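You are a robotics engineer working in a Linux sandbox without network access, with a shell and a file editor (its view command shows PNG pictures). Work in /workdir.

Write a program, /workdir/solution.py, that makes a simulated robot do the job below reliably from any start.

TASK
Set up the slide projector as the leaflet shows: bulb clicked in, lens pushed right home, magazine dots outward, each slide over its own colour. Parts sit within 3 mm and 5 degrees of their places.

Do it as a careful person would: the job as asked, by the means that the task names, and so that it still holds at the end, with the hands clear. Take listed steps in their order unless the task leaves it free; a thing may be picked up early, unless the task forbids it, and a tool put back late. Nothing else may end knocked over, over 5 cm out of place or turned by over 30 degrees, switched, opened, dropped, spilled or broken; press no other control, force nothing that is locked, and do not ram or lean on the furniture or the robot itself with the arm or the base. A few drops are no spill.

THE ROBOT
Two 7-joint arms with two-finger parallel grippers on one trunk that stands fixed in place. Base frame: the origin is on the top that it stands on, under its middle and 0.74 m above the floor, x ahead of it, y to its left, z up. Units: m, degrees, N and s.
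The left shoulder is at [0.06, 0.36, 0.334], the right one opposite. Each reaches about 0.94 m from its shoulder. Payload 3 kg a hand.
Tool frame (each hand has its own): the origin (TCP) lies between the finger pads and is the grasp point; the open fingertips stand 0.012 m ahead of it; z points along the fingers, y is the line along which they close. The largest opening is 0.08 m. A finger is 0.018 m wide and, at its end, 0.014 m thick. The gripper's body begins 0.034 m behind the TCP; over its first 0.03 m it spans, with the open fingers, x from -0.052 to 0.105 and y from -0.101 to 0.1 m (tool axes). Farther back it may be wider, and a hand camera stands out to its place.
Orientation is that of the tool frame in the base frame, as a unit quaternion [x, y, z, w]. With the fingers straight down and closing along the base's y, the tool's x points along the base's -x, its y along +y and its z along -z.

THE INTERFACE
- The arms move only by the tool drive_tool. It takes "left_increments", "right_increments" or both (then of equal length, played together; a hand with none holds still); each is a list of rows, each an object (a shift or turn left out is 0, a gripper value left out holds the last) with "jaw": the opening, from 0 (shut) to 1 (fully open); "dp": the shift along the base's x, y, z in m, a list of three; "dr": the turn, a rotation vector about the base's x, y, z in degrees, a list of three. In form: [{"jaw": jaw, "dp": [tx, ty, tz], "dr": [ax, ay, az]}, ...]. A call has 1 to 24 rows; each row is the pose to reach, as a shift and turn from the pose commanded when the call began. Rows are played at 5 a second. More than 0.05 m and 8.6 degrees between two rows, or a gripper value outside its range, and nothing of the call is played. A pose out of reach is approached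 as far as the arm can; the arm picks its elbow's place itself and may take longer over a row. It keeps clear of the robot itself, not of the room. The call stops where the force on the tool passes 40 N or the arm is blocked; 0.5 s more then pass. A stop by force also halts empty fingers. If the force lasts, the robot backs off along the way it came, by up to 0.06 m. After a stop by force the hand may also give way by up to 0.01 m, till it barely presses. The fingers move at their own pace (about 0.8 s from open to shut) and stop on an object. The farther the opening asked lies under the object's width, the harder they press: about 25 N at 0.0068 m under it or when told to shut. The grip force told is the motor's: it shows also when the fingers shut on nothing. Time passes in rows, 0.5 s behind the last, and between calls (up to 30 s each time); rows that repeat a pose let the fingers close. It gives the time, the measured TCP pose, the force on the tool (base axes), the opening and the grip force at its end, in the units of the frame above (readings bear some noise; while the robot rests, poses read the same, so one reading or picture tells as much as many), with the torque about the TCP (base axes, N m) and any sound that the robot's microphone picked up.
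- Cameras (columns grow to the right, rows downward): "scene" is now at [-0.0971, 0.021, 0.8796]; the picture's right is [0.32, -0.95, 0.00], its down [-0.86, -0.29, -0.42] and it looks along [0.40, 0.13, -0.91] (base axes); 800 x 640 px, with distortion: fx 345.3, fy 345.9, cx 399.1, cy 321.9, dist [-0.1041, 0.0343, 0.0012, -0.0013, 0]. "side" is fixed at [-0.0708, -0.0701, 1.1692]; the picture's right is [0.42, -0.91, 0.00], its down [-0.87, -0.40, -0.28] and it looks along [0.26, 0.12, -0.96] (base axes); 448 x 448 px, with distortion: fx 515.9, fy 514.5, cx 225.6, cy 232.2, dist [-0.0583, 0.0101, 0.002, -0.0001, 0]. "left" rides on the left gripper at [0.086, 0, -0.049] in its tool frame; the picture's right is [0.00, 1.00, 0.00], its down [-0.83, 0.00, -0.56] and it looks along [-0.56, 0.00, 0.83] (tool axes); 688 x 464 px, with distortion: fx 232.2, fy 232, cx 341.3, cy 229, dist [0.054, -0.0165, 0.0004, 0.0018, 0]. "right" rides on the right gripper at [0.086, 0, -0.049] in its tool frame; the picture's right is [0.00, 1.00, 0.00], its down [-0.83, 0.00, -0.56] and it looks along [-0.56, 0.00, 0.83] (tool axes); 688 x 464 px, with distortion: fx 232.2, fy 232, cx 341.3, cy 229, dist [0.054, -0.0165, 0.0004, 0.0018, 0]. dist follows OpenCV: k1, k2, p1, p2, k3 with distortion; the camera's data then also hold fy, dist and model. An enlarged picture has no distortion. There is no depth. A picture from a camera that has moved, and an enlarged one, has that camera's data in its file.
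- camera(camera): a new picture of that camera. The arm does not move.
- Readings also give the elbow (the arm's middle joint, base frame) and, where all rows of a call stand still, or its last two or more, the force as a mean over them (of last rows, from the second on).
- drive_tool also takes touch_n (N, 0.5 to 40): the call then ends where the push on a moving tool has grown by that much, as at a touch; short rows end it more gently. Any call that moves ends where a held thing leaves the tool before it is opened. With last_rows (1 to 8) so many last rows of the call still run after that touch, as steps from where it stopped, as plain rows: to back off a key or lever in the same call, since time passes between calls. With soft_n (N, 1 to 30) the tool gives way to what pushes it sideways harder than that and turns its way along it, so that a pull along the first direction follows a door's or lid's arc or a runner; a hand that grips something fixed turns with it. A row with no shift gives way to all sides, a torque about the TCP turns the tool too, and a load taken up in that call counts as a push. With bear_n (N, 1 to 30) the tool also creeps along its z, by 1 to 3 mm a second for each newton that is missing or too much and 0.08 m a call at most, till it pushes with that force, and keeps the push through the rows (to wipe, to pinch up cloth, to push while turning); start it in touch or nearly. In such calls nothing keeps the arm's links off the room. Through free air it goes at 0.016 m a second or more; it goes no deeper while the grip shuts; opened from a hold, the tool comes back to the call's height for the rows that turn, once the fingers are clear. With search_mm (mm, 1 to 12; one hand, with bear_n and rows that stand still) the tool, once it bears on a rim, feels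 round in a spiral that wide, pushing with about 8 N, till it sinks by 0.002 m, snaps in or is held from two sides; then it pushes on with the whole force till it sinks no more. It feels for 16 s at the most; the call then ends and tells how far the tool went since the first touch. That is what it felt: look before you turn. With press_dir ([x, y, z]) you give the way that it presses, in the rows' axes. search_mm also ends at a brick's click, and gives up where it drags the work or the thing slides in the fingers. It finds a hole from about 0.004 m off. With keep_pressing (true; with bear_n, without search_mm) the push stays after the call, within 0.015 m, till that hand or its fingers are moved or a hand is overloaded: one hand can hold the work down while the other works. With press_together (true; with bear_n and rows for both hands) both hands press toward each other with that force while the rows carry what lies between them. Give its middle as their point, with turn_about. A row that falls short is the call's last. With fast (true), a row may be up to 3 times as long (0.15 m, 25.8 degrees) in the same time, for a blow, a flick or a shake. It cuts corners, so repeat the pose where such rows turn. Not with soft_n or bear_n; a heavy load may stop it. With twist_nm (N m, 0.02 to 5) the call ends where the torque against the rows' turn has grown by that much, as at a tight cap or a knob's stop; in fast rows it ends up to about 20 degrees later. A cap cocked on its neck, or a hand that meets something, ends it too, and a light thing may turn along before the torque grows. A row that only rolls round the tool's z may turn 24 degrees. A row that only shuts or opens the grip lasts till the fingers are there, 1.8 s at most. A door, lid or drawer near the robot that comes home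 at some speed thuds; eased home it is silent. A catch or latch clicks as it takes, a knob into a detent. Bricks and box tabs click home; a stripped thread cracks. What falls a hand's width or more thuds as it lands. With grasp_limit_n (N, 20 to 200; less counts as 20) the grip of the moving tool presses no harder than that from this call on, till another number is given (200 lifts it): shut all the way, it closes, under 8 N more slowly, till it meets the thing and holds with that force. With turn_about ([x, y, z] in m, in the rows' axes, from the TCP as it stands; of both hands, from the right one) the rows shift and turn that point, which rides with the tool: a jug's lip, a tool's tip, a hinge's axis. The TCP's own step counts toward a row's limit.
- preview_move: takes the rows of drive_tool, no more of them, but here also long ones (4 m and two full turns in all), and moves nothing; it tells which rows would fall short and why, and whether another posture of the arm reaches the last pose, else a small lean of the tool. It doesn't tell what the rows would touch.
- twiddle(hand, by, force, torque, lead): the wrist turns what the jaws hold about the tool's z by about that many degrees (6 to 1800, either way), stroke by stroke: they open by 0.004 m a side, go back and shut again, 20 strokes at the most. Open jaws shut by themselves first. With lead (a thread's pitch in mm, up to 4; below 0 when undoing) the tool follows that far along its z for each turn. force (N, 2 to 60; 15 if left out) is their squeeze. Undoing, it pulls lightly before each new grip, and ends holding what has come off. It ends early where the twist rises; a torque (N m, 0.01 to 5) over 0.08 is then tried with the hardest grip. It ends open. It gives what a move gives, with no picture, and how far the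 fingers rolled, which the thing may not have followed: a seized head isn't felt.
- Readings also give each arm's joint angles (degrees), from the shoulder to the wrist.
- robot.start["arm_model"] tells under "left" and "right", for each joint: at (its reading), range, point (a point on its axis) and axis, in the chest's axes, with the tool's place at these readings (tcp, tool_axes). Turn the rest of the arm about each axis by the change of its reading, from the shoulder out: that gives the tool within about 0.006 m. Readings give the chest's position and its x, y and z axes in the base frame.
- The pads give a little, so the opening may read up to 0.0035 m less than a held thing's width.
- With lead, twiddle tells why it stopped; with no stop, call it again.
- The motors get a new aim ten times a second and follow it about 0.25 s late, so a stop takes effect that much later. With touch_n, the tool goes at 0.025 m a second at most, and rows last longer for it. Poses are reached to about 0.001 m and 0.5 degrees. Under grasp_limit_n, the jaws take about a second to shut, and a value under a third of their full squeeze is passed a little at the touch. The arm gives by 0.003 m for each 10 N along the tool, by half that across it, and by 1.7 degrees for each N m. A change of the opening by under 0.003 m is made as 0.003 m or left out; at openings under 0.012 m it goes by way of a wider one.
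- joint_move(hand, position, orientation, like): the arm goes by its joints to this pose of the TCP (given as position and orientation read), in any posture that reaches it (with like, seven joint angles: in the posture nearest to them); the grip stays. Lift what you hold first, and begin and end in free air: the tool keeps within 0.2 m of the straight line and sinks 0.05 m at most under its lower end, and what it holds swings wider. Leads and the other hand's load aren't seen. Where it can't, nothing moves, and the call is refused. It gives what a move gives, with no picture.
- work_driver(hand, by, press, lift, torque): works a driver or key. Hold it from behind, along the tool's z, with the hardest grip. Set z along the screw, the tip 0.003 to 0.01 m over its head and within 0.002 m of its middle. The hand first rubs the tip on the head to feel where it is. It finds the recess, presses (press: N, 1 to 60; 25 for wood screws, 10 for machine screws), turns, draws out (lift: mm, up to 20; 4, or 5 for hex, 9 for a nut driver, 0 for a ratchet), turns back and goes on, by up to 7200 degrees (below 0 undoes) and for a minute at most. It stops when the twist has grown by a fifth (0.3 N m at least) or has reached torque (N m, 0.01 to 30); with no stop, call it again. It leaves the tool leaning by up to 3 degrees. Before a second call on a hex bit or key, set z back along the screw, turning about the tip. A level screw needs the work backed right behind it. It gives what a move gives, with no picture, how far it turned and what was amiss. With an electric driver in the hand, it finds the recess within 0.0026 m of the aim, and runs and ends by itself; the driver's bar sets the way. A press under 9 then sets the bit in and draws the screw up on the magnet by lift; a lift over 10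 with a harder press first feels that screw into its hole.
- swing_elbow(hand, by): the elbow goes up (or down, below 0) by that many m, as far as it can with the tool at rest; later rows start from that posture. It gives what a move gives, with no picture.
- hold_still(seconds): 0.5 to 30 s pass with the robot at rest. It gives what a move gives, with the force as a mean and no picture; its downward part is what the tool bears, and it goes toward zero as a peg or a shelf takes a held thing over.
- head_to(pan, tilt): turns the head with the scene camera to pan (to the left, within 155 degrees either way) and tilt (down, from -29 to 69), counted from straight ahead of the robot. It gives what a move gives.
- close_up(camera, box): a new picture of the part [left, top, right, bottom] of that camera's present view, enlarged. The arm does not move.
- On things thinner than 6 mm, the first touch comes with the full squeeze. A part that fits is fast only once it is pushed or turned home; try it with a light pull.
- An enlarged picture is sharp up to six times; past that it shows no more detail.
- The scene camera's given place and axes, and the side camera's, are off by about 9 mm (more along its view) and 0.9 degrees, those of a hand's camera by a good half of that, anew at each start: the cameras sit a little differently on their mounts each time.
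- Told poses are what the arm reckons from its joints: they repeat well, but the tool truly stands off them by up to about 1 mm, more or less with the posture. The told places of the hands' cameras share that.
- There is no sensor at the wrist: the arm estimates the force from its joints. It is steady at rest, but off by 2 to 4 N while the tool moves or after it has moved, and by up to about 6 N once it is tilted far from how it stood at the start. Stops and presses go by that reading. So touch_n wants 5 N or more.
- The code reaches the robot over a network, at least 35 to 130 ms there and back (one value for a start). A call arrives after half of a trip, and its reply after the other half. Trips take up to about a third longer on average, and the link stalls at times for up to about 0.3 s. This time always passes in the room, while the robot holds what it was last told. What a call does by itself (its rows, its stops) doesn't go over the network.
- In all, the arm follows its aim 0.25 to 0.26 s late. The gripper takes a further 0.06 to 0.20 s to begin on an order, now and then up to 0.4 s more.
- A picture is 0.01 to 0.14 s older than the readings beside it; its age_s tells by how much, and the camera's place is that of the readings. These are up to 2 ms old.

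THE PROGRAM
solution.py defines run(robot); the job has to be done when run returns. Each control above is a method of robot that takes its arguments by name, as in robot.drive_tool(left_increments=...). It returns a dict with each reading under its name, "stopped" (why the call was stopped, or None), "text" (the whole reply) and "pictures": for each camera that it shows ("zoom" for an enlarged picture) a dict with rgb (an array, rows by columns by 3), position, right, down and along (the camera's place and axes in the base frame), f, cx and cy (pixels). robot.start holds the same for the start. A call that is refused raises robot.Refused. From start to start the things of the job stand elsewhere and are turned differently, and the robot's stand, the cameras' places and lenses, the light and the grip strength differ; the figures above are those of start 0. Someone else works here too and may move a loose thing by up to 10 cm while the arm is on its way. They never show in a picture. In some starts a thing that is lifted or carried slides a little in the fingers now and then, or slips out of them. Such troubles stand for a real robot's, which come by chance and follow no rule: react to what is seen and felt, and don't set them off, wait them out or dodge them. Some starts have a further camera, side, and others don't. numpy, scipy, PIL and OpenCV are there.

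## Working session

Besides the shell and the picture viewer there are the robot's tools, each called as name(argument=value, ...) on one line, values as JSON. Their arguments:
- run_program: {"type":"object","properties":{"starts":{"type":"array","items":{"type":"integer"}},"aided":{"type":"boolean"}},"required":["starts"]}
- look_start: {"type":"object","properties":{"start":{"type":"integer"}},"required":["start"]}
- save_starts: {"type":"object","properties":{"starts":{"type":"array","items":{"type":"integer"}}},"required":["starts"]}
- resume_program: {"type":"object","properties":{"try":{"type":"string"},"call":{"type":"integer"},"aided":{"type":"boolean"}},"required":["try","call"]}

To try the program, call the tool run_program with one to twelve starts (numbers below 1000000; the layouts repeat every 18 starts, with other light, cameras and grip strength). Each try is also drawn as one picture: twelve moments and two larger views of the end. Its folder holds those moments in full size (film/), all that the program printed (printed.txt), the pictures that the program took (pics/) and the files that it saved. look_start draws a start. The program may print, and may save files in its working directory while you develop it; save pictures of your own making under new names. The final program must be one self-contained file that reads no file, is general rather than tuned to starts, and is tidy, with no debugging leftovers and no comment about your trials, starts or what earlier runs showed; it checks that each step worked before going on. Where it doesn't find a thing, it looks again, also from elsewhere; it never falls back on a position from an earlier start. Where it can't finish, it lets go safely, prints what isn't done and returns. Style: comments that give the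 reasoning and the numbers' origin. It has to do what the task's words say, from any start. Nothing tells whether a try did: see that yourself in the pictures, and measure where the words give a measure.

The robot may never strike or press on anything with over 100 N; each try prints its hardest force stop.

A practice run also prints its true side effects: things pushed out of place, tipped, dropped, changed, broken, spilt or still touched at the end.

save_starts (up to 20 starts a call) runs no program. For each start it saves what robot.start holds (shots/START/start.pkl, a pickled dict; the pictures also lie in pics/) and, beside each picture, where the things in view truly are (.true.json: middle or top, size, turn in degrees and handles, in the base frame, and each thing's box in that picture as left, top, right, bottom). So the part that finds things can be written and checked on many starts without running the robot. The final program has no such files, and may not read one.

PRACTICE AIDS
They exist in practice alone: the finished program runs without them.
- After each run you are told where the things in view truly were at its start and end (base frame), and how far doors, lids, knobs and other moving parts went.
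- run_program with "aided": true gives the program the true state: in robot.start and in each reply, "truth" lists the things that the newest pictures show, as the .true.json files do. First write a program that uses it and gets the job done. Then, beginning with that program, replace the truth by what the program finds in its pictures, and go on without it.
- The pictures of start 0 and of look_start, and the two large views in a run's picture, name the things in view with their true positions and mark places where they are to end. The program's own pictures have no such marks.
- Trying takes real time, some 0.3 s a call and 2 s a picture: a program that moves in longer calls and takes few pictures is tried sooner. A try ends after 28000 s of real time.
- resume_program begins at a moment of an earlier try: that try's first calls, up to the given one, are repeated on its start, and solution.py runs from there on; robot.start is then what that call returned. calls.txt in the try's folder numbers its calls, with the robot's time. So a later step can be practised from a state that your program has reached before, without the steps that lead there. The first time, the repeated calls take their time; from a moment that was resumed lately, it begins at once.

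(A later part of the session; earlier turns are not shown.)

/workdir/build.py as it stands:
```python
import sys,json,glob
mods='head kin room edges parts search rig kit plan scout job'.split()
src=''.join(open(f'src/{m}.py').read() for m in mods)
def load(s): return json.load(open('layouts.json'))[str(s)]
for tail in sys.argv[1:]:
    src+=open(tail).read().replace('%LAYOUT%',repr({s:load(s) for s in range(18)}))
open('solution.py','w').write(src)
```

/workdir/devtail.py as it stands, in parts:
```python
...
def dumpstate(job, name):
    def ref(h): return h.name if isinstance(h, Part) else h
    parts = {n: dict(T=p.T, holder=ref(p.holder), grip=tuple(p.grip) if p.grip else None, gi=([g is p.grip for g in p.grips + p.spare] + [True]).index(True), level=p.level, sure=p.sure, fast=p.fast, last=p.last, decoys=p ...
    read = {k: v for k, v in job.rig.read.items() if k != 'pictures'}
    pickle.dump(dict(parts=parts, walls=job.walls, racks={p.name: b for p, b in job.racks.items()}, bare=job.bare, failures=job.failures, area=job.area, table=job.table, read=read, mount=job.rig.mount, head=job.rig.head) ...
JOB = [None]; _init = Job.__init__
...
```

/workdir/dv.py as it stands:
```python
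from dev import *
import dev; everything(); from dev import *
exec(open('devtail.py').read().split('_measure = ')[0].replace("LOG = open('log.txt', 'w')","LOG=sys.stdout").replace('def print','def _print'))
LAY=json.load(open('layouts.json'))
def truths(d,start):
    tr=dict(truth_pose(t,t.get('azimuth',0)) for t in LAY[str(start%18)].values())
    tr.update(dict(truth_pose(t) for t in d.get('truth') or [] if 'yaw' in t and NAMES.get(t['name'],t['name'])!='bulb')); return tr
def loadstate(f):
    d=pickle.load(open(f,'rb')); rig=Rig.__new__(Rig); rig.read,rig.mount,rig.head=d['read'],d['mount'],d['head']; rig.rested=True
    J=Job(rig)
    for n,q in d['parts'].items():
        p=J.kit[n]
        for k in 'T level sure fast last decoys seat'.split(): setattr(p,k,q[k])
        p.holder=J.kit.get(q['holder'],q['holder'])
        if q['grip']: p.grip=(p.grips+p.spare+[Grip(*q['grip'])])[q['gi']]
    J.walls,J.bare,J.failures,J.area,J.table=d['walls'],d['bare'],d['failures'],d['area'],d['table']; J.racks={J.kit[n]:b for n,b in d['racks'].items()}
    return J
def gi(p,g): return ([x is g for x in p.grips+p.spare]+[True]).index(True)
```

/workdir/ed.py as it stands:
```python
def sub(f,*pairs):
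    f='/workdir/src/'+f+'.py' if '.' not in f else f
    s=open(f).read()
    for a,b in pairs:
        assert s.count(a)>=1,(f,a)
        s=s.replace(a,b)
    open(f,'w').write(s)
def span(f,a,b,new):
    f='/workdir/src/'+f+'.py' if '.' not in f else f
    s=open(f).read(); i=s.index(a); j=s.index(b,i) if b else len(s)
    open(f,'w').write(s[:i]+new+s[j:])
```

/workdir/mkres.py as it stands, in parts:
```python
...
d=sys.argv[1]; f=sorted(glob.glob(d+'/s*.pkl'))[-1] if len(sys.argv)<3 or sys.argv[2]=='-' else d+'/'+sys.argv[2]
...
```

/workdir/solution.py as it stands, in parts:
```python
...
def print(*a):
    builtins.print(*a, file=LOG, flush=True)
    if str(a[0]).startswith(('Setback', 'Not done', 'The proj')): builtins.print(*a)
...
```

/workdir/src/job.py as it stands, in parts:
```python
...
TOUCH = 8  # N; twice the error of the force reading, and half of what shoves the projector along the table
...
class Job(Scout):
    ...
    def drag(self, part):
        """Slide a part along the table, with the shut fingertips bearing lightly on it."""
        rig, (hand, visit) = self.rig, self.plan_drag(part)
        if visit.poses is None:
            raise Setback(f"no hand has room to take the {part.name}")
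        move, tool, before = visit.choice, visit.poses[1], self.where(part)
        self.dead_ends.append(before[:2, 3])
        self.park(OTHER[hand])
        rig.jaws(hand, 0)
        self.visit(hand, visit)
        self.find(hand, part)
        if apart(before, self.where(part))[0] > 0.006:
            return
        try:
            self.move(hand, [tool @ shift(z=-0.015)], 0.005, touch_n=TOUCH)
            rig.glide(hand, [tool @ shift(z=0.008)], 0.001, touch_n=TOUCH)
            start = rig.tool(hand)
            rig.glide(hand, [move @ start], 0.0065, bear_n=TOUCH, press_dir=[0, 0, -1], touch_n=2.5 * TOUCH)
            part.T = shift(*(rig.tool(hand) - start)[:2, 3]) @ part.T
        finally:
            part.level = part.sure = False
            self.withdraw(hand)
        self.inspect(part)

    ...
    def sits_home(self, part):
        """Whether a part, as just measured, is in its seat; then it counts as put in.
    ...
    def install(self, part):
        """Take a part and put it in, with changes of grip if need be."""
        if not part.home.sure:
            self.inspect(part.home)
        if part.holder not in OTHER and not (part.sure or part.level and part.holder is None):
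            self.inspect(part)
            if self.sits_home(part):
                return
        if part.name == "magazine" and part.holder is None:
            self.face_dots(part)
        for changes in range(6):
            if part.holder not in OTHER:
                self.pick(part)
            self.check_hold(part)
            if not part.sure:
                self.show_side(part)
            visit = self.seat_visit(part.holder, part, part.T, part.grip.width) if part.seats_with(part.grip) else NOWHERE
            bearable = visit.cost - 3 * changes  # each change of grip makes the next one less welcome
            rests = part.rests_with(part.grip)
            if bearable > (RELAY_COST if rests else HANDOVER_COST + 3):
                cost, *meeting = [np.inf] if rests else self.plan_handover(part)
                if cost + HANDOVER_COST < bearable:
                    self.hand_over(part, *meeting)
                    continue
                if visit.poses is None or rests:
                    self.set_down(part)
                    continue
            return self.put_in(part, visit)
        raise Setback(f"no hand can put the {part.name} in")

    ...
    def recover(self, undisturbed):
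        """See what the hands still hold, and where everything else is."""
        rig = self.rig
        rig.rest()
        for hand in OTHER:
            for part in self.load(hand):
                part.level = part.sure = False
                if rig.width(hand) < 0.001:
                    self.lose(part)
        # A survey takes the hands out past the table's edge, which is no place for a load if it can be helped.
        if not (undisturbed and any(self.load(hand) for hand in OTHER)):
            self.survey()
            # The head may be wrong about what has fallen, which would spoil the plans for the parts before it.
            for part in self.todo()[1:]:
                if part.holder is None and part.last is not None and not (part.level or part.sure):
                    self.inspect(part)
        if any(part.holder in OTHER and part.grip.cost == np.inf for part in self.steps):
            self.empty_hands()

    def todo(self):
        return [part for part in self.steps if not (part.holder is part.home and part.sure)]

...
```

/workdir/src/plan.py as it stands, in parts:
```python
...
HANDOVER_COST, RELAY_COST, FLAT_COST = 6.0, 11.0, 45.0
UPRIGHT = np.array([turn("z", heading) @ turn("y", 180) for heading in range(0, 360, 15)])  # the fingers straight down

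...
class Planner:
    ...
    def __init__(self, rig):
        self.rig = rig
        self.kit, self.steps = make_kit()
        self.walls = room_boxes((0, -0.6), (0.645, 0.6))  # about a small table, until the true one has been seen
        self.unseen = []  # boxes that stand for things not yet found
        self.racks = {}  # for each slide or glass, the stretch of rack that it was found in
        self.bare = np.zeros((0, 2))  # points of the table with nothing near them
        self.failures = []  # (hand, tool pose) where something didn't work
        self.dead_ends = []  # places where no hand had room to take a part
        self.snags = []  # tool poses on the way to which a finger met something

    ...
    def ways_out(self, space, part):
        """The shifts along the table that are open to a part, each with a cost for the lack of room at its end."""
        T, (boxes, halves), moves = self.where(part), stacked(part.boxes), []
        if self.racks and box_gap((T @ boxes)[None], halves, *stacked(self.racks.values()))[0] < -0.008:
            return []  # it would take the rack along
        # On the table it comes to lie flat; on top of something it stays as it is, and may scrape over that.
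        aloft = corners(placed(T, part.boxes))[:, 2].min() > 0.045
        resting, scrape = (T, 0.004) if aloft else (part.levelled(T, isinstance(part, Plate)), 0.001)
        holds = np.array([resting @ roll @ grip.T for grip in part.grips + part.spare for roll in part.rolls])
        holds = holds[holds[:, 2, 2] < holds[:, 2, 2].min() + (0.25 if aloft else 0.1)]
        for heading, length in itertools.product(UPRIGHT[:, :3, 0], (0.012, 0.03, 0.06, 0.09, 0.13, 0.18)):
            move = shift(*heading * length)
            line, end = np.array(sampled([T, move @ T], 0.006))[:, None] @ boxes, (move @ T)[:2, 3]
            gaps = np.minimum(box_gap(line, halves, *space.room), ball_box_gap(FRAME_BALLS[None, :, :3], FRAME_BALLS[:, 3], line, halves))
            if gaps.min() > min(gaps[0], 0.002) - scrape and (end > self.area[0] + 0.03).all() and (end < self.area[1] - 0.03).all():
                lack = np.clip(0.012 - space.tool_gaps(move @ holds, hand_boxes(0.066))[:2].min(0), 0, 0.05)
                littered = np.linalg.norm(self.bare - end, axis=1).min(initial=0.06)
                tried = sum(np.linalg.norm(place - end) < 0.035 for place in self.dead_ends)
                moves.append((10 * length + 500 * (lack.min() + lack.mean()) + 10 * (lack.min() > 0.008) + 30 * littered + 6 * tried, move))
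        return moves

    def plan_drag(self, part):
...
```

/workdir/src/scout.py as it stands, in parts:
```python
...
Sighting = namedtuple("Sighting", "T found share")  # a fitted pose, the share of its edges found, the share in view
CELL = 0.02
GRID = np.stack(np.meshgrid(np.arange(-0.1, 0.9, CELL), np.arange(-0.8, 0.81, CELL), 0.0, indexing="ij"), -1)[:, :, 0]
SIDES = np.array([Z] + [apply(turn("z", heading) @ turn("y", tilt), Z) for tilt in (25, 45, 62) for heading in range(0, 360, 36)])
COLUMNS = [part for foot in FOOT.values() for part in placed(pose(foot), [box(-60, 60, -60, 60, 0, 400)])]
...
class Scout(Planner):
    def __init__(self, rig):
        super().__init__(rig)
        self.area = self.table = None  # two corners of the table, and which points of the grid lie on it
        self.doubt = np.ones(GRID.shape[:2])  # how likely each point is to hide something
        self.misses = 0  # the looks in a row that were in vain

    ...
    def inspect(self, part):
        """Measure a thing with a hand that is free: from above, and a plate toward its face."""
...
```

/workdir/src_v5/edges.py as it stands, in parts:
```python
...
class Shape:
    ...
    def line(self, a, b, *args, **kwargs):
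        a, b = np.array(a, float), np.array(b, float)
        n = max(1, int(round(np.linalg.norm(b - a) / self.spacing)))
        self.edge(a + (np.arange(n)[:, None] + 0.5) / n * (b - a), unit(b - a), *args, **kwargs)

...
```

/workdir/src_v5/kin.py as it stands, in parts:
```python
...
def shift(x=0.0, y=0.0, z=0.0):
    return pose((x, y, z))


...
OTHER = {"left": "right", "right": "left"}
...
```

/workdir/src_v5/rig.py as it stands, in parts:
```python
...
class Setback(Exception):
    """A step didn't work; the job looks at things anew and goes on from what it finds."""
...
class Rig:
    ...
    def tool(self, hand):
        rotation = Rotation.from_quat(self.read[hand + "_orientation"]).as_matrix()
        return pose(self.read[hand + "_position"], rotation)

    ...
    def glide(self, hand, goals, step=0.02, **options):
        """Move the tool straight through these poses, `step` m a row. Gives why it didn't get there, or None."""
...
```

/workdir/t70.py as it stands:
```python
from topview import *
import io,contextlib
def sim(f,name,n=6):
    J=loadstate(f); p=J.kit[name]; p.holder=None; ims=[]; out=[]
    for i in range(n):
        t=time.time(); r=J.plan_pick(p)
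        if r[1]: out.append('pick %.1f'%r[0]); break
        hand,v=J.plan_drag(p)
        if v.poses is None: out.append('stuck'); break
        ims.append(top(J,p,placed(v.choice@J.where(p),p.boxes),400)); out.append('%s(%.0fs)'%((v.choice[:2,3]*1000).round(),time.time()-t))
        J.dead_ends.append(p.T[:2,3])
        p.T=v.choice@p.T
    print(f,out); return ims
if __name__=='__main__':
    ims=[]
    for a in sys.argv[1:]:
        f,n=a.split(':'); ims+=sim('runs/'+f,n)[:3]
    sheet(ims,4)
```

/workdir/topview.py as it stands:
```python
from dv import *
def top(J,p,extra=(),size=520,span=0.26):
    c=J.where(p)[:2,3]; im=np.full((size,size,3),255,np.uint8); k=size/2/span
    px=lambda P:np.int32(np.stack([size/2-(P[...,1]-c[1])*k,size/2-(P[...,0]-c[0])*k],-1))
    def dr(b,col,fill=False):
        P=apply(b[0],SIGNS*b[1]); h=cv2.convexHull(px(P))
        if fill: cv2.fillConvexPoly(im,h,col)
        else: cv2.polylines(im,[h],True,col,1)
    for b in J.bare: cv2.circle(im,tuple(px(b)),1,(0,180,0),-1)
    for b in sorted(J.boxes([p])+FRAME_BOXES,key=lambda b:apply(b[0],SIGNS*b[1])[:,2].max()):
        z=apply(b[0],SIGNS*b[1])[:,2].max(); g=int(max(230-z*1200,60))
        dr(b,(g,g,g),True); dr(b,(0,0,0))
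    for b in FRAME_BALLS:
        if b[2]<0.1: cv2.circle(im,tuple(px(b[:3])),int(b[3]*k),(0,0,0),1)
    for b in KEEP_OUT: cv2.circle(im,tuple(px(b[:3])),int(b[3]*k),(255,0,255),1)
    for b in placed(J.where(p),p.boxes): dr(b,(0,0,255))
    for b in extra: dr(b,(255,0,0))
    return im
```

```bash
cd /workdir; F='tilts\|survey ->\|climb\|overview\|survey t'; ./lg.sh 057_start431 1 22 170 | grep -v "$F"; echo ...; n=$(grep -n "right arm finds no way" runs/057_start434/log.txt | head -1 | cut -d: -f1); ./lg.sh 057_start434 $((n-14)) $((n+40)) 150 | grep -v "$F"; sed -n 174,275p src/room.py
```

```text
 calibrate -> left True [ 84. 0.7 -46.3]
 calibrate -> right True [ 88.5 -0.4 -50.2]
 recover False t 12 real 18
== install bulb t 13 real 81
 inspect projector t 13 real 81
 f001_projector refine found 0.69 share 1.00 moved [ 0.3 1.9 -0.9] [0.2 0.1 0.1] vs truth [-0.1 2.3 -0.6]
 plan_pick -> bulb 15.7 left grip w28 c3.7 visit 9.5 [ 32. -52. 113. 159. 35. 64. -54.]
Setback: the left arm finds no way.
 recover False t 45 real 134
== install bulb t 57 real 158
 plan_pick -> bulb 16.5 right grip w57 c3.0 visit 2.5 [ 32. 34. 48. 132. -46. 22. -4.]
 ! TRULY MOVED projector [30. 58. 0.] between 69.3 72.3 joint_move
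 f002_bulb refine found 0.74 share 1.00 moved [ 1.5 -1.6 0.6] [ 0. -0. 1.7] vs truth [ 0.7 -0.3 0.6]
 grasp -> width 56.2
...
 plan_pick -> blue slide inf None None None
 drag red slide t 1211 real 1767
Setback: no hand has room to take the red slide.
 recover False t 1211 real 1815
 > unlike [ 15. 36. -20. -4. -6. 21. 27.]
 > unlike [ 24. 11. -12. -3. -22. 14. 20.]
 plan_pick -> red slide inf None None None
 plan_pick -> blue slide inf None None None
== install red slide t 1254 real 1850
 inspect red slide t 1254 real 1850
Setback: the right arm finds no way.
 recover False t 1254 real 1867
 plan_pick -> red slide inf None None None
 plan_pick -> blue slide inf None None None
== install red slide t 1254 real 1885
 inspect red slide t 1254 real 1885
Setback: the right arm finds no way.
 recover False t 1254 real 1901
 plan_pick -> red slide inf None None None
 plan_pick -> blue slide inf None None None
== install red slide t 1254 real 1919
 inspect red slide t 1254 real 1919
Setback: the right arm finds no way.
 recover False t 1254 real 1935
 plan_pick -> red slide inf None None None
 plan_pick -> blue slide inf None None None
== install red slide t 1254 real 1951
 inspect red slide t 1254 real 1951
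Setback: the left arm finds no way.
 recover False t 1254 real 1965
 plan_pick -> red slide inf None None None
 plan_pick -> blue slide inf None None None
== install red slide t 1254 real 1977
 inspect red slide t 1254 real 1977
        found = []
        for index, (cost, poses) in enumerate(ways):
            start = postures(self.hand, poses[-1]) if cost < limit else []
            if not len(start):
                continue
            line = [start[np.argsort(strain(start))[:40:2]]]
            for T in poses[-2::-1]:
                ahead = follow(self.hand, line[-1], T)
                line = [q[np.isfinite(ahead[:, 0])] for q in line + [ahead]]
                if not len(line[0]):
                    break
            line = np.stack(line[::-1], 1)
            costs = cost + strain(line).max(1) + (np.abs(np.diff(line, axis=1)).max((1, 2), initial=0) / 50) ** 2
            if near is not None:
                costs += np.abs(line[:, 0] - near).max(1) / 150
            found += [(c, index, q) for c, q in zip(costs, line) if c < limit]
        found.sort(key=lambda entry: entry[0])
        best = (limit, None, None)
        for first in range(0, min(len(found), 240), 12):
            batch = [entry for entry in found[first:first + 12] if entry[0] < best[0]]
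            if not batch:
                break
            gaps = np.array(self.link_gaps(np.vstack([line for _, _, line in batch]), hull))
            for (cost, index, line), (room, robot) in zip(batch, gaps.reshape(2, len(batch), -1).min(2).T):
                cost += narrowness(room, 0.012, 0.05) + narrowness(robot, 0.013, 0.045)
                if cost < best[0]:
                    best = (cost, index, line[0])
        return best

    def route(self, start, goal, hull):
        """Corners of a way in joint space that keeps clear (less so only near an end that isn't), or None."""
        ends = np.array([start, goal])
        end_gaps = self.gaps(ends, hull)

        def free(a, b):
            line = a + np.linspace(0, 1, int(np.abs(b - a).max() / 3) + 2)[:, None] * (b - a)
            # From each end's own gap of each kind, the demand grows by half a millimetre for each degree travelled.
            away = np.abs(line[:, None] - ends).max(-1) * 0.0005
            need = np.minimum((end_gaps[:, None] - 0.002 + away).min(-1), [[0.03]] * 5 + [[0.02]])
            return all((self.gaps(line[i], hull) >= need[:, i]).all() for i in (np.s_[::-5], np.s_[:]))

        def shortened(way):
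            kept, i = [], 0
            while i < len(way) - 1:
                i = next(j for j in range(len(way) - 1, i, -1) if j == i + 1 or free(way[i], way[j]))
                kept.append(way[i])
            return kept

        if free(start, goal):
            return [goal]
        # Grow a tree from each end. Their first branches go straight up, which mostly does it.
        trees = [([start], [-1]), ([goal], [-1])]
        for nodes, parents in trees:
            for _ in range(3):
                above = follow(self.hand, nodes[-1], shift(z=0.06) @ tool_pose(self.hand, nodes[-1]))[0]
                if ((above > LOW + 3) & (above < HIGH - 3)).all() and free(nodes[-1], above):
                    parents.append(len(nodes) - 1)
                    nodes.append(above)
        pairs = sorted(itertools.product(range(len(trees[0][0])), range(len(trees[1][0]))), key=sum)[1:]
        for attempt in range(800):
            if not pairs:
                side = attempt % 2
                (nodes, parents), (far_nodes, _) = trees[side], trees[1 - side]
                centre = start + CHANCE.random() * (goal - start)
                aim = centre + CHANCE.random() * (EASY - centre) + CHANCE.normal(size=7) * (15 + attempt * 0.1)
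                aim = np.clip(aim, LOW + 6, HIGH - 6)
                i = int(np.argmin(np.linalg.norm(np.array(nodes) - aim, axis=1)))
                new = nodes[i] + (aim - nodes[i]) * min(1, CHANCE.uniform(15, 60) / np.abs(aim - nodes[i]).max())
                if not free(nodes[i], new):
                    continue
                nodes.append(new)
                parents.append(i)
                j = int(np.argmin(np.linalg.norm(np.array(far_nodes) - new, axis=1)))
                pairs = [(j, len(nodes) - 1) if side else (len(nodes) - 1, j)]
            pair = pairs.pop(0)
            if free(trees[0][0][pair[0]], trees[1][0][pair[1]]):
                halves = []
                for (nodes, parents), i in zip(trees, pair):
                    halves.append([nodes[i]])
                    while parents[i] >= 0:
                        i = parents[i]
                        halves[-1].append(nodes[i])
                return shortened(halves[0][::-1] + halves[1])
        return None


EASY = np.array([0, -15, 0, 125, 0, 70, -45.0])  # elbow up, wrist straight, the last joint in mid range


def strain(angles):
    """What a posture costs: its twist from the easy one, and joints within 25 degrees of a limit."""
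    margin = np.minimum(angles - LOW, HIGH - angles) - [0, 15, 0, 4, 0, 0, 0]  # it won't fold back tighter than this
    cost = (((angles - EASY) / [110, 120, 70, 200, 70, 150, 300]) ** 2 + (np.maximum(25 - margin, 0) / 13) ** 2).sum(-1)
    return np.where(margin.min(-1) < 3, np.inf, cost)


def narrowness(gap, least, ample):
    """What a gap costs: nothing if it is ample, 3 if it is the least that will do."""
    return np.inf if gap < least else 3 * (max(ample - gap, 0) / (ample - least)) ** 2
```

```bash
cd /workdir; cat > e9.py <<'E'
from ed import *
sub('job',
('''            # The head may be wrong about what has fallen, which would spoil the plans for the parts before it.
            for part in self.todo()[1:]:
''','''            # The head may be wrong about what has fallen, which would spoil the plans for the other parts too.
            for part in self.todo():
'''),
('''        if part.holder not in OTHER and not (part.sure or part.level and part.holder is None):
            self.inspect(part)
            if self.sits_home(part):
''','''        if part.holder not in OTHER and not (part.level and part.holder is None):
            if not part.sure:
                self.inspect(part)
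            if self.sits_home(part):
'''),
('''            rig.glide(hand, [tool @ shift(z=0.008)], 0.001, touch_n=TOUCH)
            start = rig.tool(hand)
''','''            if not rig.glide(hand, [tool @ shift(z=0.008)], 0.001, touch_n=TOUCH):
                raise Setback(f"the fingertips don't meet the {part.name}")
            start = rig.tool(hand)
'''))
sub('scout',
('''CELL = 0.02
GRID = np.stack(np.meshgrid(np.arange(-0.1, 0.9, CELL), np.arange(-0.8, 0.81, CELL), 0.0, indexing="ij"), -1)[:, :, 0]
''',''),
('''        self.area = self.table = None  # two corners of the table, and which points of the grid lie on it
        self.doubt = np.ones(GRID.shape[:2])  # how likely each point is to hide something
''',''))
sub('plan',
('''UPRIGHT = np.array(''','''CELL = 0.02
GRID = np.stack(np.meshgrid(np.arange(-0.1, 0.9, CELL), np.arange(-0.8, 0.81, CELL), 0.0, indexing="ij"), -1)[:, :, 0]
UPRIGHT = np.array('''),
('''        self.bare = np.zeros((0, 2))''','''        self.area = self.table = None  # two corners of the table, and which points of the grid lie on it
        self.doubt = np.ones(GRID.shape[:2])  # how likely each of those points is to hide something
        self.bare = np.zeros((0, 2))'''),
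('''                littered = np.linalg.norm(self.bare - end, axis=1).min(initial=0.06)
''','''                littered = np.linalg.norm(self.bare - end, axis=1).min(initial=0.06)
                # Where no bare wood was seen, it might shove something along.
                distances = np.linalg.norm(GRID[:, :, None, :2] - line[:, 0, :2, 3], axis=-1) - halves.max()
                swept = self.doubt[(distances.min(-1) < 0.01) & (distances[..., 0] > 0.025)].sum()
'''),
('''                moves.append((10 * length + 500 * (lack.min() + lack.mean()) + 10 * (lack.min() > 0.008) + 30 * littered + 6 * tried, move))
''','''                cramped = 500 * (lack.min() + lack.mean()) + 10 * (lack.min() > 0.008)
                moves.append((5 * length + cramped + 30 * littered + swept / 2 + 6 * tried, move))
'''))
sub('/workdir/devtail.py',("area=job.area,","area=job.area, doubt=job.doubt,"))
sub('/workdir/dv.py',("    return J\n","    J.doubt=d.get('doubt',J.doubt*0.1)\n    return J\n"))
E
python3 e9.py; OMP_NUM_THREADS=1 timeout 550 python3 t70.py 056_start427/s034.pkl:condenser 2>&1 | head -3; ls runs/057_start432/s*.pkl | head -4; cat mkres.py
```

```text
runs/056_start427/s034.pkl ['[-6. 10.](14s)', '[ -3. -12.](21s)', '[  90. -156.](22s)', 'pick 6.8']
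runs/057_start432/s005.pkl
runs/057_start432/s017.pkl
runs/057_start432/s019.pkl
runs/057_start432/s028.pkl
# usage: mkres.py runs/046_start246 [state] ["['condenser']"]
import sys,glob,base64,zlib,os,pickle
d=sys.argv[1]; f=sorted(glob.glob(d+'/s*.pkl'))[-1] if len(sys.argv)<3 or sys.argv[2]=='-' else d+'/'+sys.argv[2]
only=sys.argv[3] if len(sys.argv)>3 else '[]'
st=pickle.load(open(f,'rb')); t=st['read']['time']
calls=[l.split() for l in open(d+'/calls.txt') if l[0].isdigit()]
n=max(int(c[0]) for c in calls if float(c[1])<=t+0.051)
print(f,'time',t,'call',n)
open('/tmp/res_now.py','w').write('''
import base64, zlib
STATE = %r
def run(robot):
    d = pickle.loads(zlib.decompress(base64.b64decode(STATE)))
    start = dict(robot.hold_still(seconds=0.5)); start['pictures'] = {c: robot.camera(camera=c)['pictures'][c] for c in ('left', 'right', 'scene')}
    robot.start = start
    rig = Rig(robot); rig.mount, rig.head, rig.head_aligned = d['mount'], d['head'], True
    J = Job(rig)
    for n, q in d['parts'].items():
        p = J.kit[n]
        for k in 'T level sure fast last decoys seat'.split(): setattr(p, k, q[k])
        p.holder = J.kit.get(q['holder'], q['holder'])
        if q['grip']: p.grip = Grip(*q['grip'])
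        if p.holder is None and not p.level: p.sure = False
    J.walls, J.bare, J.area, J.table = d['walls'], d['bare'], d['area'], d['table']; J.racks = {J.kit[n]: b for n, b in d['racks'].items()}
    only = %s
    if only: J.todo = lambda: [p for p in Job.todo(J) if p.name in only]
    J.run()
''' % (base64.b64encode(zlib.compress(open(f,'rb').read())).decode(), only))
os.system('python3 build.py devtail.py /tmp/res_now.py')
```

```bash
cd /workdir; python3 mkres.py runs/057_start432 s028.pkl "['condenser','heat filter']"; head -3 runs/057_start432/calls.txt
```

```text
runs/057_start432/s028.pkl time 222.4 call 125
1 2.7 s joint_move
2 5.0 s joint_move
3 6.7 s joint_move
```

resume_program(try="runs/057_start432", call=125, aided=true)

```text
start 432: the program ran to its end; ended at 465 s after 138 calls; force stops 0; side effects: none; picture: runs/058_start432/film.png
truly, at the start (base frame, m): slide projector middle [0.215, 0.152, 0.059], turned -6.0 degrees; condenser lens middle [0.21, 0.4, 0.03], turned -82.0 degrees; heat filter middle [0.216, 0.356, 0.03], turned -82.0 degrees; lamp house cover middle [0.343, 0.424, 0.048], turned -12.0 degrees; projection lens middle [0.347, -0.053, 0.028], turned -145.0 degrees; slide magazine middle [0.382, -0.212, 0.014], turned 105.0 degrees; red slide middle [0.189, -0.155, 0.029], turned -62.0 degrees; white slide middle [0.138, -0.06, 0.029], turned -62.0 degrees; blue slide middle [0.206, -0.187, 0.029], turned -62.0 degrees; yellow slide middle [0.155, -0.092, 0.029], turned -62.0 degrees; green slide middle [0.172, -0.124, 0.029], turned -62.0 degrees; projector bulb middle [0.315, 0.535, 0.014], turned 85.0 degrees; glass rack middle [0.213, 0.378, 0.01], turned -82.0 degrees; lamp block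 middle [0.21, 0.495, 0.01], turned -90.0 degrees
truly, at the end (base frame, m): slide projector middle [0.215, 0.152, 0.059], turned -6.0 degrees; condenser lens middle [0.166, 0.2, 0.084], turned 175.0 degrees; heat filter middle [0.202, 0.197, 0.084], turned -6.0 degrees; lamp house cover middle [0.447, 0.412, 0.048], turned -36.0 degrees; projection lens middle [0.347, -0.053, 0.028], turned -145.0 degrees; slide magazine middle [0.382, -0.212, 0.014], turned 105.0 degrees; red slide middle [0.189, -0.155, 0.029], turned -62.0 degrees; white slide middle [0.138, -0.06, 0.029], turned -62.0 degrees; blue slide middle [0.206, -0.187, 0.029], turned -62.0 degrees; yellow slide middle [0.155, -0.092, 0.029], turned -62.0 degrees; green slide middle [0.172, -0.124, 0.029], turned -62.0 degrees; projector bulb middle [0.127, 0.204, 0.088], turned 97.0 degrees; lamp block middle [0.21, 0.495, 0.01], turned -90.0 degrees
The projector is set up.
```

```bash
cd /workdir; python3 build.py; wc -l solution.py; awk 'length>130 {print FILENAME": "FNR": "length}' src/*.py; grep -n " $" solution.py | head; grep -n -i "start [0-9]\|trial\|truth\|debug\|earlier run\|practice\|open(\|pickle\|imwrite" solution.py; python3 - <<'E'
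import ast,re,collections
s=open('solution.py').read(); t=ast.parse(s)
names=set()
for n in ast.walk(t):
    if isinstance(n,(ast.FunctionDef,ast.ClassDef)): names.add(n.name)
    if isinstance(n,ast.Name) and isinstance(n.ctx,ast.Store): names.add(n.id)
    if isinstance(n,ast.Attribute) and isinstance(n.ctx,ast.Store): names.add(n.attr)
    if isinstance(n,ast.alias): names.add(n.asname or n.name)
    if isinstance(n,ast.arg): names.add(n.arg)
print([n for n in names if len(re.findall(r'\b'+re.escape(n)+r'\b',s))<2])
E
cat src/head.py src/rig.py
```

```text
2674 solution.py
src/job.py: 188: 132
src/job.py: 270: 134
src/job.py: 327: 132
src/kit.py: 31: 153
src/kit.py: 46: 134
src/kit.py: 101: 131
src/kit.py: 109: 132
src/kit.py: 110: 136
src/kit.py: 139: 139
src/kit.py: 146: 137
src/kit.py: 149: 132
src/kit.py: 172: 145
src/parts.py: 131: 131
src/plan.py: 141: 131
src/plan.py: 218: 138
src/plan.py: 219: 133
src/plan.py: 237: 138
src/plan.py: 262: 131
src/rig.py: 152: 139
src/room.py: 164: 134
src/scout.py: 131: 135
src/scout.py: 231: 135
src/scout.py: 281: 134
src/scout.py: 290: 131
src/scout.py: 301: 138
src/scout.py: 308: 136
src/search.py: 70: 132
1402:                 + grips((0, 0, 89), X, -Z, 50, (0,), 1.5), 
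['z6', 'WARM']
import itertools
import re
from collections import namedtuple

import cv2
import numpy as np
from scipy import ndimage
from scipy.spatial import ConvexHull
from scipy.spatial.transform import Rotation

CHANCE = np.random.default_rng(0)  # for searches that are to go another way when they are repeated




# ---------------------------------------------------------------- the robot's controls
class Setback(Exception):
    """A step didn't work; the job looks at things anew and goes on from what it finds."""


class Hitch(Setback):
    """A setback that has left the things on the table as they were."""


class Rig:
    """Moves and pictures in terms of poses."""

    def __init__(self, robot):
        self.robot, self.read = robot, dict(robot.start)
        self.lens = robot.start["pictures"]
        self.mount = {hand: inv(self.tool(hand)) @ told_pose(self.lens[hand]) for hand in OTHER}
        self.head, self.mount["scene"] = told_pose(self.lens["scene"]), np.eye(4)
        self.rested, self.head_aligned = True, False
        self.sounds = []

    def do(self, control, **arguments):
        try:
            reply = getattr(self.robot, control)(**arguments)
        except self.robot.Refused as refusal:
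            raise Setback(f"{control} was refused: {refusal}")
        self.read.update(reply)
        self.sounds += re.findall(r"\w+", str(reply.get("heard", "")))
        self.rested = control == "hold_still" or (control == "close_up" and self.rested)
        return reply

    def tool(self, hand):
        rotation = Rotation.from_quat(self.read[hand + "_orientation"]).as_matrix()
        return pose(self.read[hand + "_position"], rotation)

    def angles(self, hand):
        return np.array(self.read[hand + "_joint angles"], float)

    def width(self, hand):
        return self.read[hand + "_width"]

    def rest(self):
        """Let the arms settle, so that readings and pictures belong together."""
        if not self.rested:
            self.do("hold_still", seconds=0.6)

    def jaws(self, hand, width):
        self.do("drive_tool", **{hand + "_increments": [{"jaw": float(np.clip(width / 0.08, 0, 1))}] * 2})

    @staticmethod
    def rows(start, poses):
        return [{"dp": (T[:3, 3] - start[:3, 3]).tolist(),
                 "dr": Rotation.from_matrix(T[:3, :3] @ start[:3, :3].T).as_rotvec(degrees=True).tolist()} for T in poses]

    def can_reach(self, hand, poses):
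        """Whether the arm's own control would take the tool through these poses."""
        reply = self.robot.preview_move(**{hand + "_increments": self.rows(self.tool(hand), poses)})
        return not reply.get(hand + " hand would fall short")

    def glide(self, hand, goals, step=0.02, **options):
        """Move the tool straight through these poses, `step` m a row. Gives why it didn't get there, or None."""
        way = [self.tool(hand)]
        for goal in goals:
            start = way[-1]
            distance, angle = apart(start, goal)
            n = max(1, int(np.ceil(max(distance / step, angle / 4))))
            way += [between(start, goal, (i + 1) / n) for i in range(n)]
        for first in range(0, len(way) - 1, 24):
            reply = self.do("drive_tool", **{hand + "_increments": self.rows(way[first], way[first + 1:first + 25])}, **options)
            trouble = reply["stopped"] or next((reply[key] for key in reply if "out of reach" in key), None)
            if trouble:
                return trouble
        return None

    def bend(self, hand, angles):
        T = tool_pose(hand, angles)
        return self.do("joint_move", hand=hand, position=T[:3, 3].tolist(), like=angles.tolist(),
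                       orientation=Rotation.from_matrix(T[:3, :3]).as_quat().tolist())["stopped"]

    def swing(self, hand, goal):
        """Go to a posture by the joints, in steps short enough to leave the arm no other way."""
        start = self.angles(hand)
        n = max(1, int(np.ceil(np.abs(goal - start).max() / 60)))
        for i in range(n):
            line = start + (goal - start) * np.linspace(i, i + 1, 13)[:, None] / n
            try:
                trouble = self.bend(hand, line[-1])
            except Setback:
                # Close to the robot itself, rows still go where a move by the joints is refused.
                trouble = self.glide(hand, link_frames(hand, line[1:])[:, 7])
            if trouble and ("force" in trouble or "blocked" in trouble):
                self.bend(hand, line[0])  # it mustn't stay leaning on what it met
            if trouble:
                raise Setback(f"the {hand} arm didn't get there: {trouble}")

    def zoom(self, camera, T, points):
        """An enlarged picture of these points by a camera that stands at T."""
        lens = self.lens[camera]
        local = apply(inv(T), points)
        local[:, 2] = np.maximum(local[:, 2], 0.3 * np.linalg.norm(local, axis=1))
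        size = np.array(np.shape(lens["rgb"])[1::-1])
        pixels = np.clip(local[:, :2] / local[:, 2:] * lens["f"] + [lens["cx"], lens["cy"]], 0, size)
        # Past six times there is no more detail.
        half = size / 2 * np.clip((np.ptp(pixels, axis=0) / size).max() * 1.06, 1 / 6, 1)
        middle = np.clip((pixels.min(0) + pixels.max(0)) / 2, half, size - half)
        limits = np.round([*(middle - half), *(middle + half)]).astype(int).tolist()
        return self.do("close_up", camera=camera, box=limits)["pictures"]["zoom"]

    def camera_pose(self, camera):
        """A hand camera's place follows from the tool's reading, which is truer than its told place."""
        return self.tool(camera) @ self.mount[camera] if camera in OTHER else self.head @ self.mount[camera]

    def framed(self, camera, picture):
        """The picture with its camera's place, and with the parts of the robot that may be in the way."""
        shot = Shot(picture, self.camera_pose(camera))
        for hand in OTHER:
            boxes = hand_boxes(self.width(hand))[len(HAND_BOXES) if hand == camera else 0:]
            shot.boxes += [(T, half + 0.001) for T, half in placed(self.tool(hand), boxes)]
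            balls = np.column_stack([arm_balls(link_frames(hand, self.angles(hand)))[0], BALLS[:, 3]])
            shot.balls = np.vstack([shot.balls, balls[BALL_LINK < (4 if hand == camera else 7)]])
        shot.balls = np.vstack([shot.balls, FRAME_BALLS[FRAME_BALLS[:, 2] < 0.7]])
        return shot

    def shot(self, camera, points):
        """An enlarged picture of these points."""
        self.rest()
        return self.framed(camera, self.zoom(camera, self.camera_pose(camera), points))

    def align(self, camera, shape, pictures, T, passes):
        """Find how a camera really sits, from where it shows a part of the robot whose pose is T.

        Each pass has a spread, a reach and a blur. The error is largest along the view, so the fit starts anew
        from farther and nearer until it finds over half of the edges; a false fit finds a third at most.
        """
        told = inv(T) @ self.camera_pose(camera)
        shots = [Shot(picture, told) for picture in pictures]
        rng = np.random.default_rng(0)
        for attempt in range(30):
            seems = told @ pose(rng.normal(size=3) * passes[0][0][:3] * (attempt > 0)) @ inv(told)
            for spread, reach, blur in passes:
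                seems, found, _ = fit(shape, seems, shots, spread, reach, axes=seems @ told, blur=blur)
            if found > 0.55:
                self.mount[camera] = self.mount[camera] @ inv(told) @ inv(seems) @ told
                return True
        return False

    def calibrate(self, hand):
        """Align a hand's camera by the open fingers. It is off by some 5 mm and half a degree."""
        self.rest()
        tool, w = self.tool(hand), self.width(hand) * 500
        pictures = [self.zoom(hand, self.camera_pose(hand), apply(tool, corners([box(-10, 10, side * (w - 6), side * (w + 30), -24, 18)])))
                    for side in (1, -1)]
        return self.align(hand, fingers_shape(w / 500), pictures, tool,
                          [([0.004, 0.004, 0.008, 0.4, 0.4, 0.4], 0.009, 0.00025), ([0.002] * 3 + [0.3] * 3, 0.0008, 0.0001)])

    def overview(self):
        """The table from the head, at about a pixel for a millimetre, pieced together from four enlarged pictures."""
        self.rest()
        f, size = 900, np.array([1600, 1000])
        whole = np.zeros((size[1], size[0], 3), np.uint8)
        for side in itertools.product((-1, 1), repeat=2):
            rays = np.array([[0, 0, 1], [*(size * side / 2 / f), 1]]) - np.append(side, 0) * [[0.02], [0]]
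            picture = self.zoom("scene", np.eye(4), rays)
            k = f / picture["f"]
            warp = np.array([[k, 0, size[0] / 2 - k * picture["cx"]], [0, k, size[1] / 2 - k * picture["cy"]]])
            cv2.warpAffine(np.asarray(picture["rgb"]), warp, tuple(size), whole, borderMode=cv2.BORDER_TRANSPARENT)
        self.head = told_pose(picture)
        picture = {"rgb": whole, "f": f, "cx": size[0] / 2, "cy": size[1] / 2}
        if not self.head_aligned:
            # The head's camera is off by some 9 mm and 0.9 degrees; the arms' feet put that right.
            self.head_aligned = self.align("scene", feet_shape(), [picture], np.eye(4), [
                ([0.008, 0.008, 0.009] + [0.55] * 3, 0.025, 0.0007), ([0.003] * 3 + [0.3] * 3, 0.006, 0.0007)])
        return self.framed("scene", picture)
```

```bash
cd /workdir; cat build.py; grep -n "z6\|WARM" src/*.py; for f in job kit parts plan rig room scout search; do awk -v f=$f 'length>130 {print f": "$0}' src/$f.py; done; cat src/kin.py | head -60
```

```text
import sys,json,glob
mods='head kin room edges parts search rig kit plan scout job'.split()
src=''.join(open(f'src/{m}.py').read() for m in mods)
def load(s): return json.load(open('layouts.json'))[str(s)]
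for tail in sys.argv[1:]:
    src+=open(tail).read().replace('%LAYOUT%',repr({s:load(s) for s in range(18)}))
open('solution.py','w').write(src)
src/kin.py:107:    z6 = np.cross(x6, y6)
src/parts.py:7:DARK, WARM, COOL = (-1, 0, 0), (0, 1, 0), (0, -1, 0)  # tones, against the wood
job:         ways = [(dip / 25, [shift(x, side * 0.05, 0.22) @ turn("z", -side * heading) @ turn("y", 90 + dip) @ turn("z", roll)], None)
job:             rig.do("drive_tool", **{hand + "_increments": [{"dp": [0, 0, 0]}] * 2}, bear_n=TOUCH, search_mm=4, press_dir=way.tolist())
job:         seat = min((part.seat @ turn("z", round(yaw_of(landing))) for _, landing in part.landings), key=lambda T: apart(T, seen)[1])
kit:     `rolls` lists the turns that leave a round part as it was, `alike` those that the edges don't tell. `grips` serve to put a part in, `spare` ones only
kit:         self.grips, self.spare = ([grip._replace(cost=grip.cost + 2.5 * self.blindness(grip.T)) for grip in some if self.clears(grip)]
kit:                 holds += grips((0, way * top, top), X, -np.cos(slant) * Z - np.sin(slant) * way * Y, thickness, (0,), by_faces + 2)
kit:                          [box(-thickness / 2, thickness / 2, -side / 2, side / 2, -side / 2, side / 2)], 0.5, stances, holds, spare,
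kit:                          alike=[flip @ turn("x", angle) for flip in (SAME, HALF_TURN) for angle in range(0, 360, 90 if glass else 180)],
kit:         Plate(name, colour, (thickness, 52, 44), 0.8, 20, 2, 0, home=projector, seat=mm(x, AXIS_Y, AXIS_Z), entry=[(0, 0, 68), (0, 0, 31)])
kit:                        grips((0, way * 38.5, 7), Y, Z, 3, (0, 25, -25), 5) + grips((way * 60.5, 0, 7), X, Z, 3, (0, 25, -25, 45, -45), 6)
kit:                  home=projector, seat=mm(-55, AXIS_Y, 50), entry=[(0, 0, 90), (0, 0, 74)], landings=[(0.0, SAME), (0.0, HALF_TURN)])
kit:         Plate(colour + " slide", colour, (3, 50, 36), 1, 0, 0, 6, home=magazine, seat=mm(PITCH * (k - 2), 0, 29), entry=[(0, 0, 70), (0, 0, 29)])
parts:             window = [(way * thickness / 2, y * WINDOW[0], z * WINDOW[1]) for y, z in ((1, 1), (1, -1), (-1, -1), (-1, 1), (1, 1))]
plan:         return [(narrowness(gap, 0.003, 0.012) + 2 * max(T[2, 2], 0), inv(held) @ T) for gap, T in zip(gaps, tools) if gap > 0.003]
plan:             gaps = np.minimum(box_gap(line, halves, *space.room), ball_box_gap(FRAME_BALLS[None, :, :3], FRAME_BALLS[:, 3], line, halves))
plan:             if gaps.min() > min(gaps[0], 0.002) - scrape and (end > self.area[0] + 0.03).all() and (end < self.area[1] - 0.03).all():
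plan:         tips = [((lean / 30) ** 2 + (side / 15) ** 2, turn("y", lean) @ turn("x", side) @ mm(9 * np.sign(lean), -14 * np.sign(side), -12))
plan:             cost = tool[2, 2] + 3 * (tool[2, 2] > -0.3) + 10 * (low < 0.001) + abs(tilt) / 10 + (stance is not part.stances[0]) / 2
rig:         pictures = [self.zoom(hand, self.camera_pose(hand), apply(tool, corners([box(-10, 10, side * (w - 6), side * (w + 30), -24, 18)])))
room:         fence = np.minimum(tools[:, 0, 3] + 0.12, 0.78 - tools[:, 2, 3])  # behind the table and up by the head, nothing has been seen
scout:         screens = self.screens(target, part, 0.5) + box_solids(COLUMNS + (placed(self.rig.tool(holder), HAND_BOXES) if holder else []))
scout:         strips = [unlike[(abs(way * a - np.mean(WINDOW)) < 1.5) & (abs(b) < 9)].mean() for a, b in ((y, z), (z, y)) for way in (1, -1)]
scout:         ground, thin = stacked(table + self.boxes()), stacked(table + [placed(self.where(other), other.boxes)[0] for other in plates])
scout:                 merit = max(merit, (sighting.found * min(sighting.share / 0.8, 1) - 0.55) / 2)  # from the front, its edges suffice
scout:             flat = part.likeliest([guess for place in self.places(part.stances[1:], area) for guess in colours.outlines(look, *place)], 4)
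scout:                    self.climb(shot, part, flat * 2 + guesses, *ROUGH["fallen" if look is part.shape else "toppled"], 0.0005, value, 12),
search:         wood = cv2.morphologyEx((cv2.blur(self.likeness("wood"), (9, 9)) > 0.4).astype(np.uint8), cv2.MORPH_OPEN, np.ones((35, 35)))
# ---------------------------------------------------------------- small geometry
SIGNS = np.array(list(itertools.product((-1, 1), repeat=3)))  # the corners of a cube
SAME = np.eye(4)


def unit(v):
    v = np.asarray(v, float)
    return v / np.linalg.norm(v, axis=-1, keepdims=True)


def pose(p=(0, 0, 0), rot=None):
    """A 4 x 4 pose from a place and a rotation matrix."""
    T = np.eye(4)
    T[:3, 3] = p
    if rot is not None:
        T[:3, :3] = rot
    return T


def turn(axis, degrees):
    """A pose that only turns about x, y or z."""
    return pose(rot=Rotation.from_euler(axis, degrees, degrees=True).as_matrix())


def shift(x=0.0, y=0.0, z=0.0):
    return pose((x, y, z))


def twist(v):
    """The pose for a shift v[:3] and a rotation vector v[3:] (radians)."""
    return pose(v[:3], Rotation.from_rotvec(v[3:]).as_matrix())


def inv(T):
    return pose(-T[:3, :3].T @ T[:3, 3], T[:3, :3].T)


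def squared(T):
    """The pose with its axes set at true right angles again; rounding errors would grow otherwise."""
    return pose(T[:3, 3], Rotation.from_matrix(T[:3, :3]).as_matrix())


def apply(T, points):
    return np.asarray(points) @ T[:3, :3].T + T[:3, 3]


def apart(A, B):
    """Distance (m) and angle (degrees) between two poses."""
    return (np.linalg.norm(A[:3, 3] - B[:3, 3]),
            np.degrees(Rotation.from_matrix(A[:3, :3].T @ B[:3, :3]).magnitude()))


def between(A, B, s):
    """The pose at the share s of the straight way from A to B."""
    v = Rotation.from_matrix(B[:3, :3] @ A[:3, :3].T).as_rotvec()
    return pose(A[:3, 3] + s * (B[:3, 3] - A[:3, 3]), Rotation.from_rotvec(s * v).as_matrix() @ A[:3, :3])


def yaw_of(T):
    return np.degrees(np.arctan2(T[1, 0], T[0, 0]))
```

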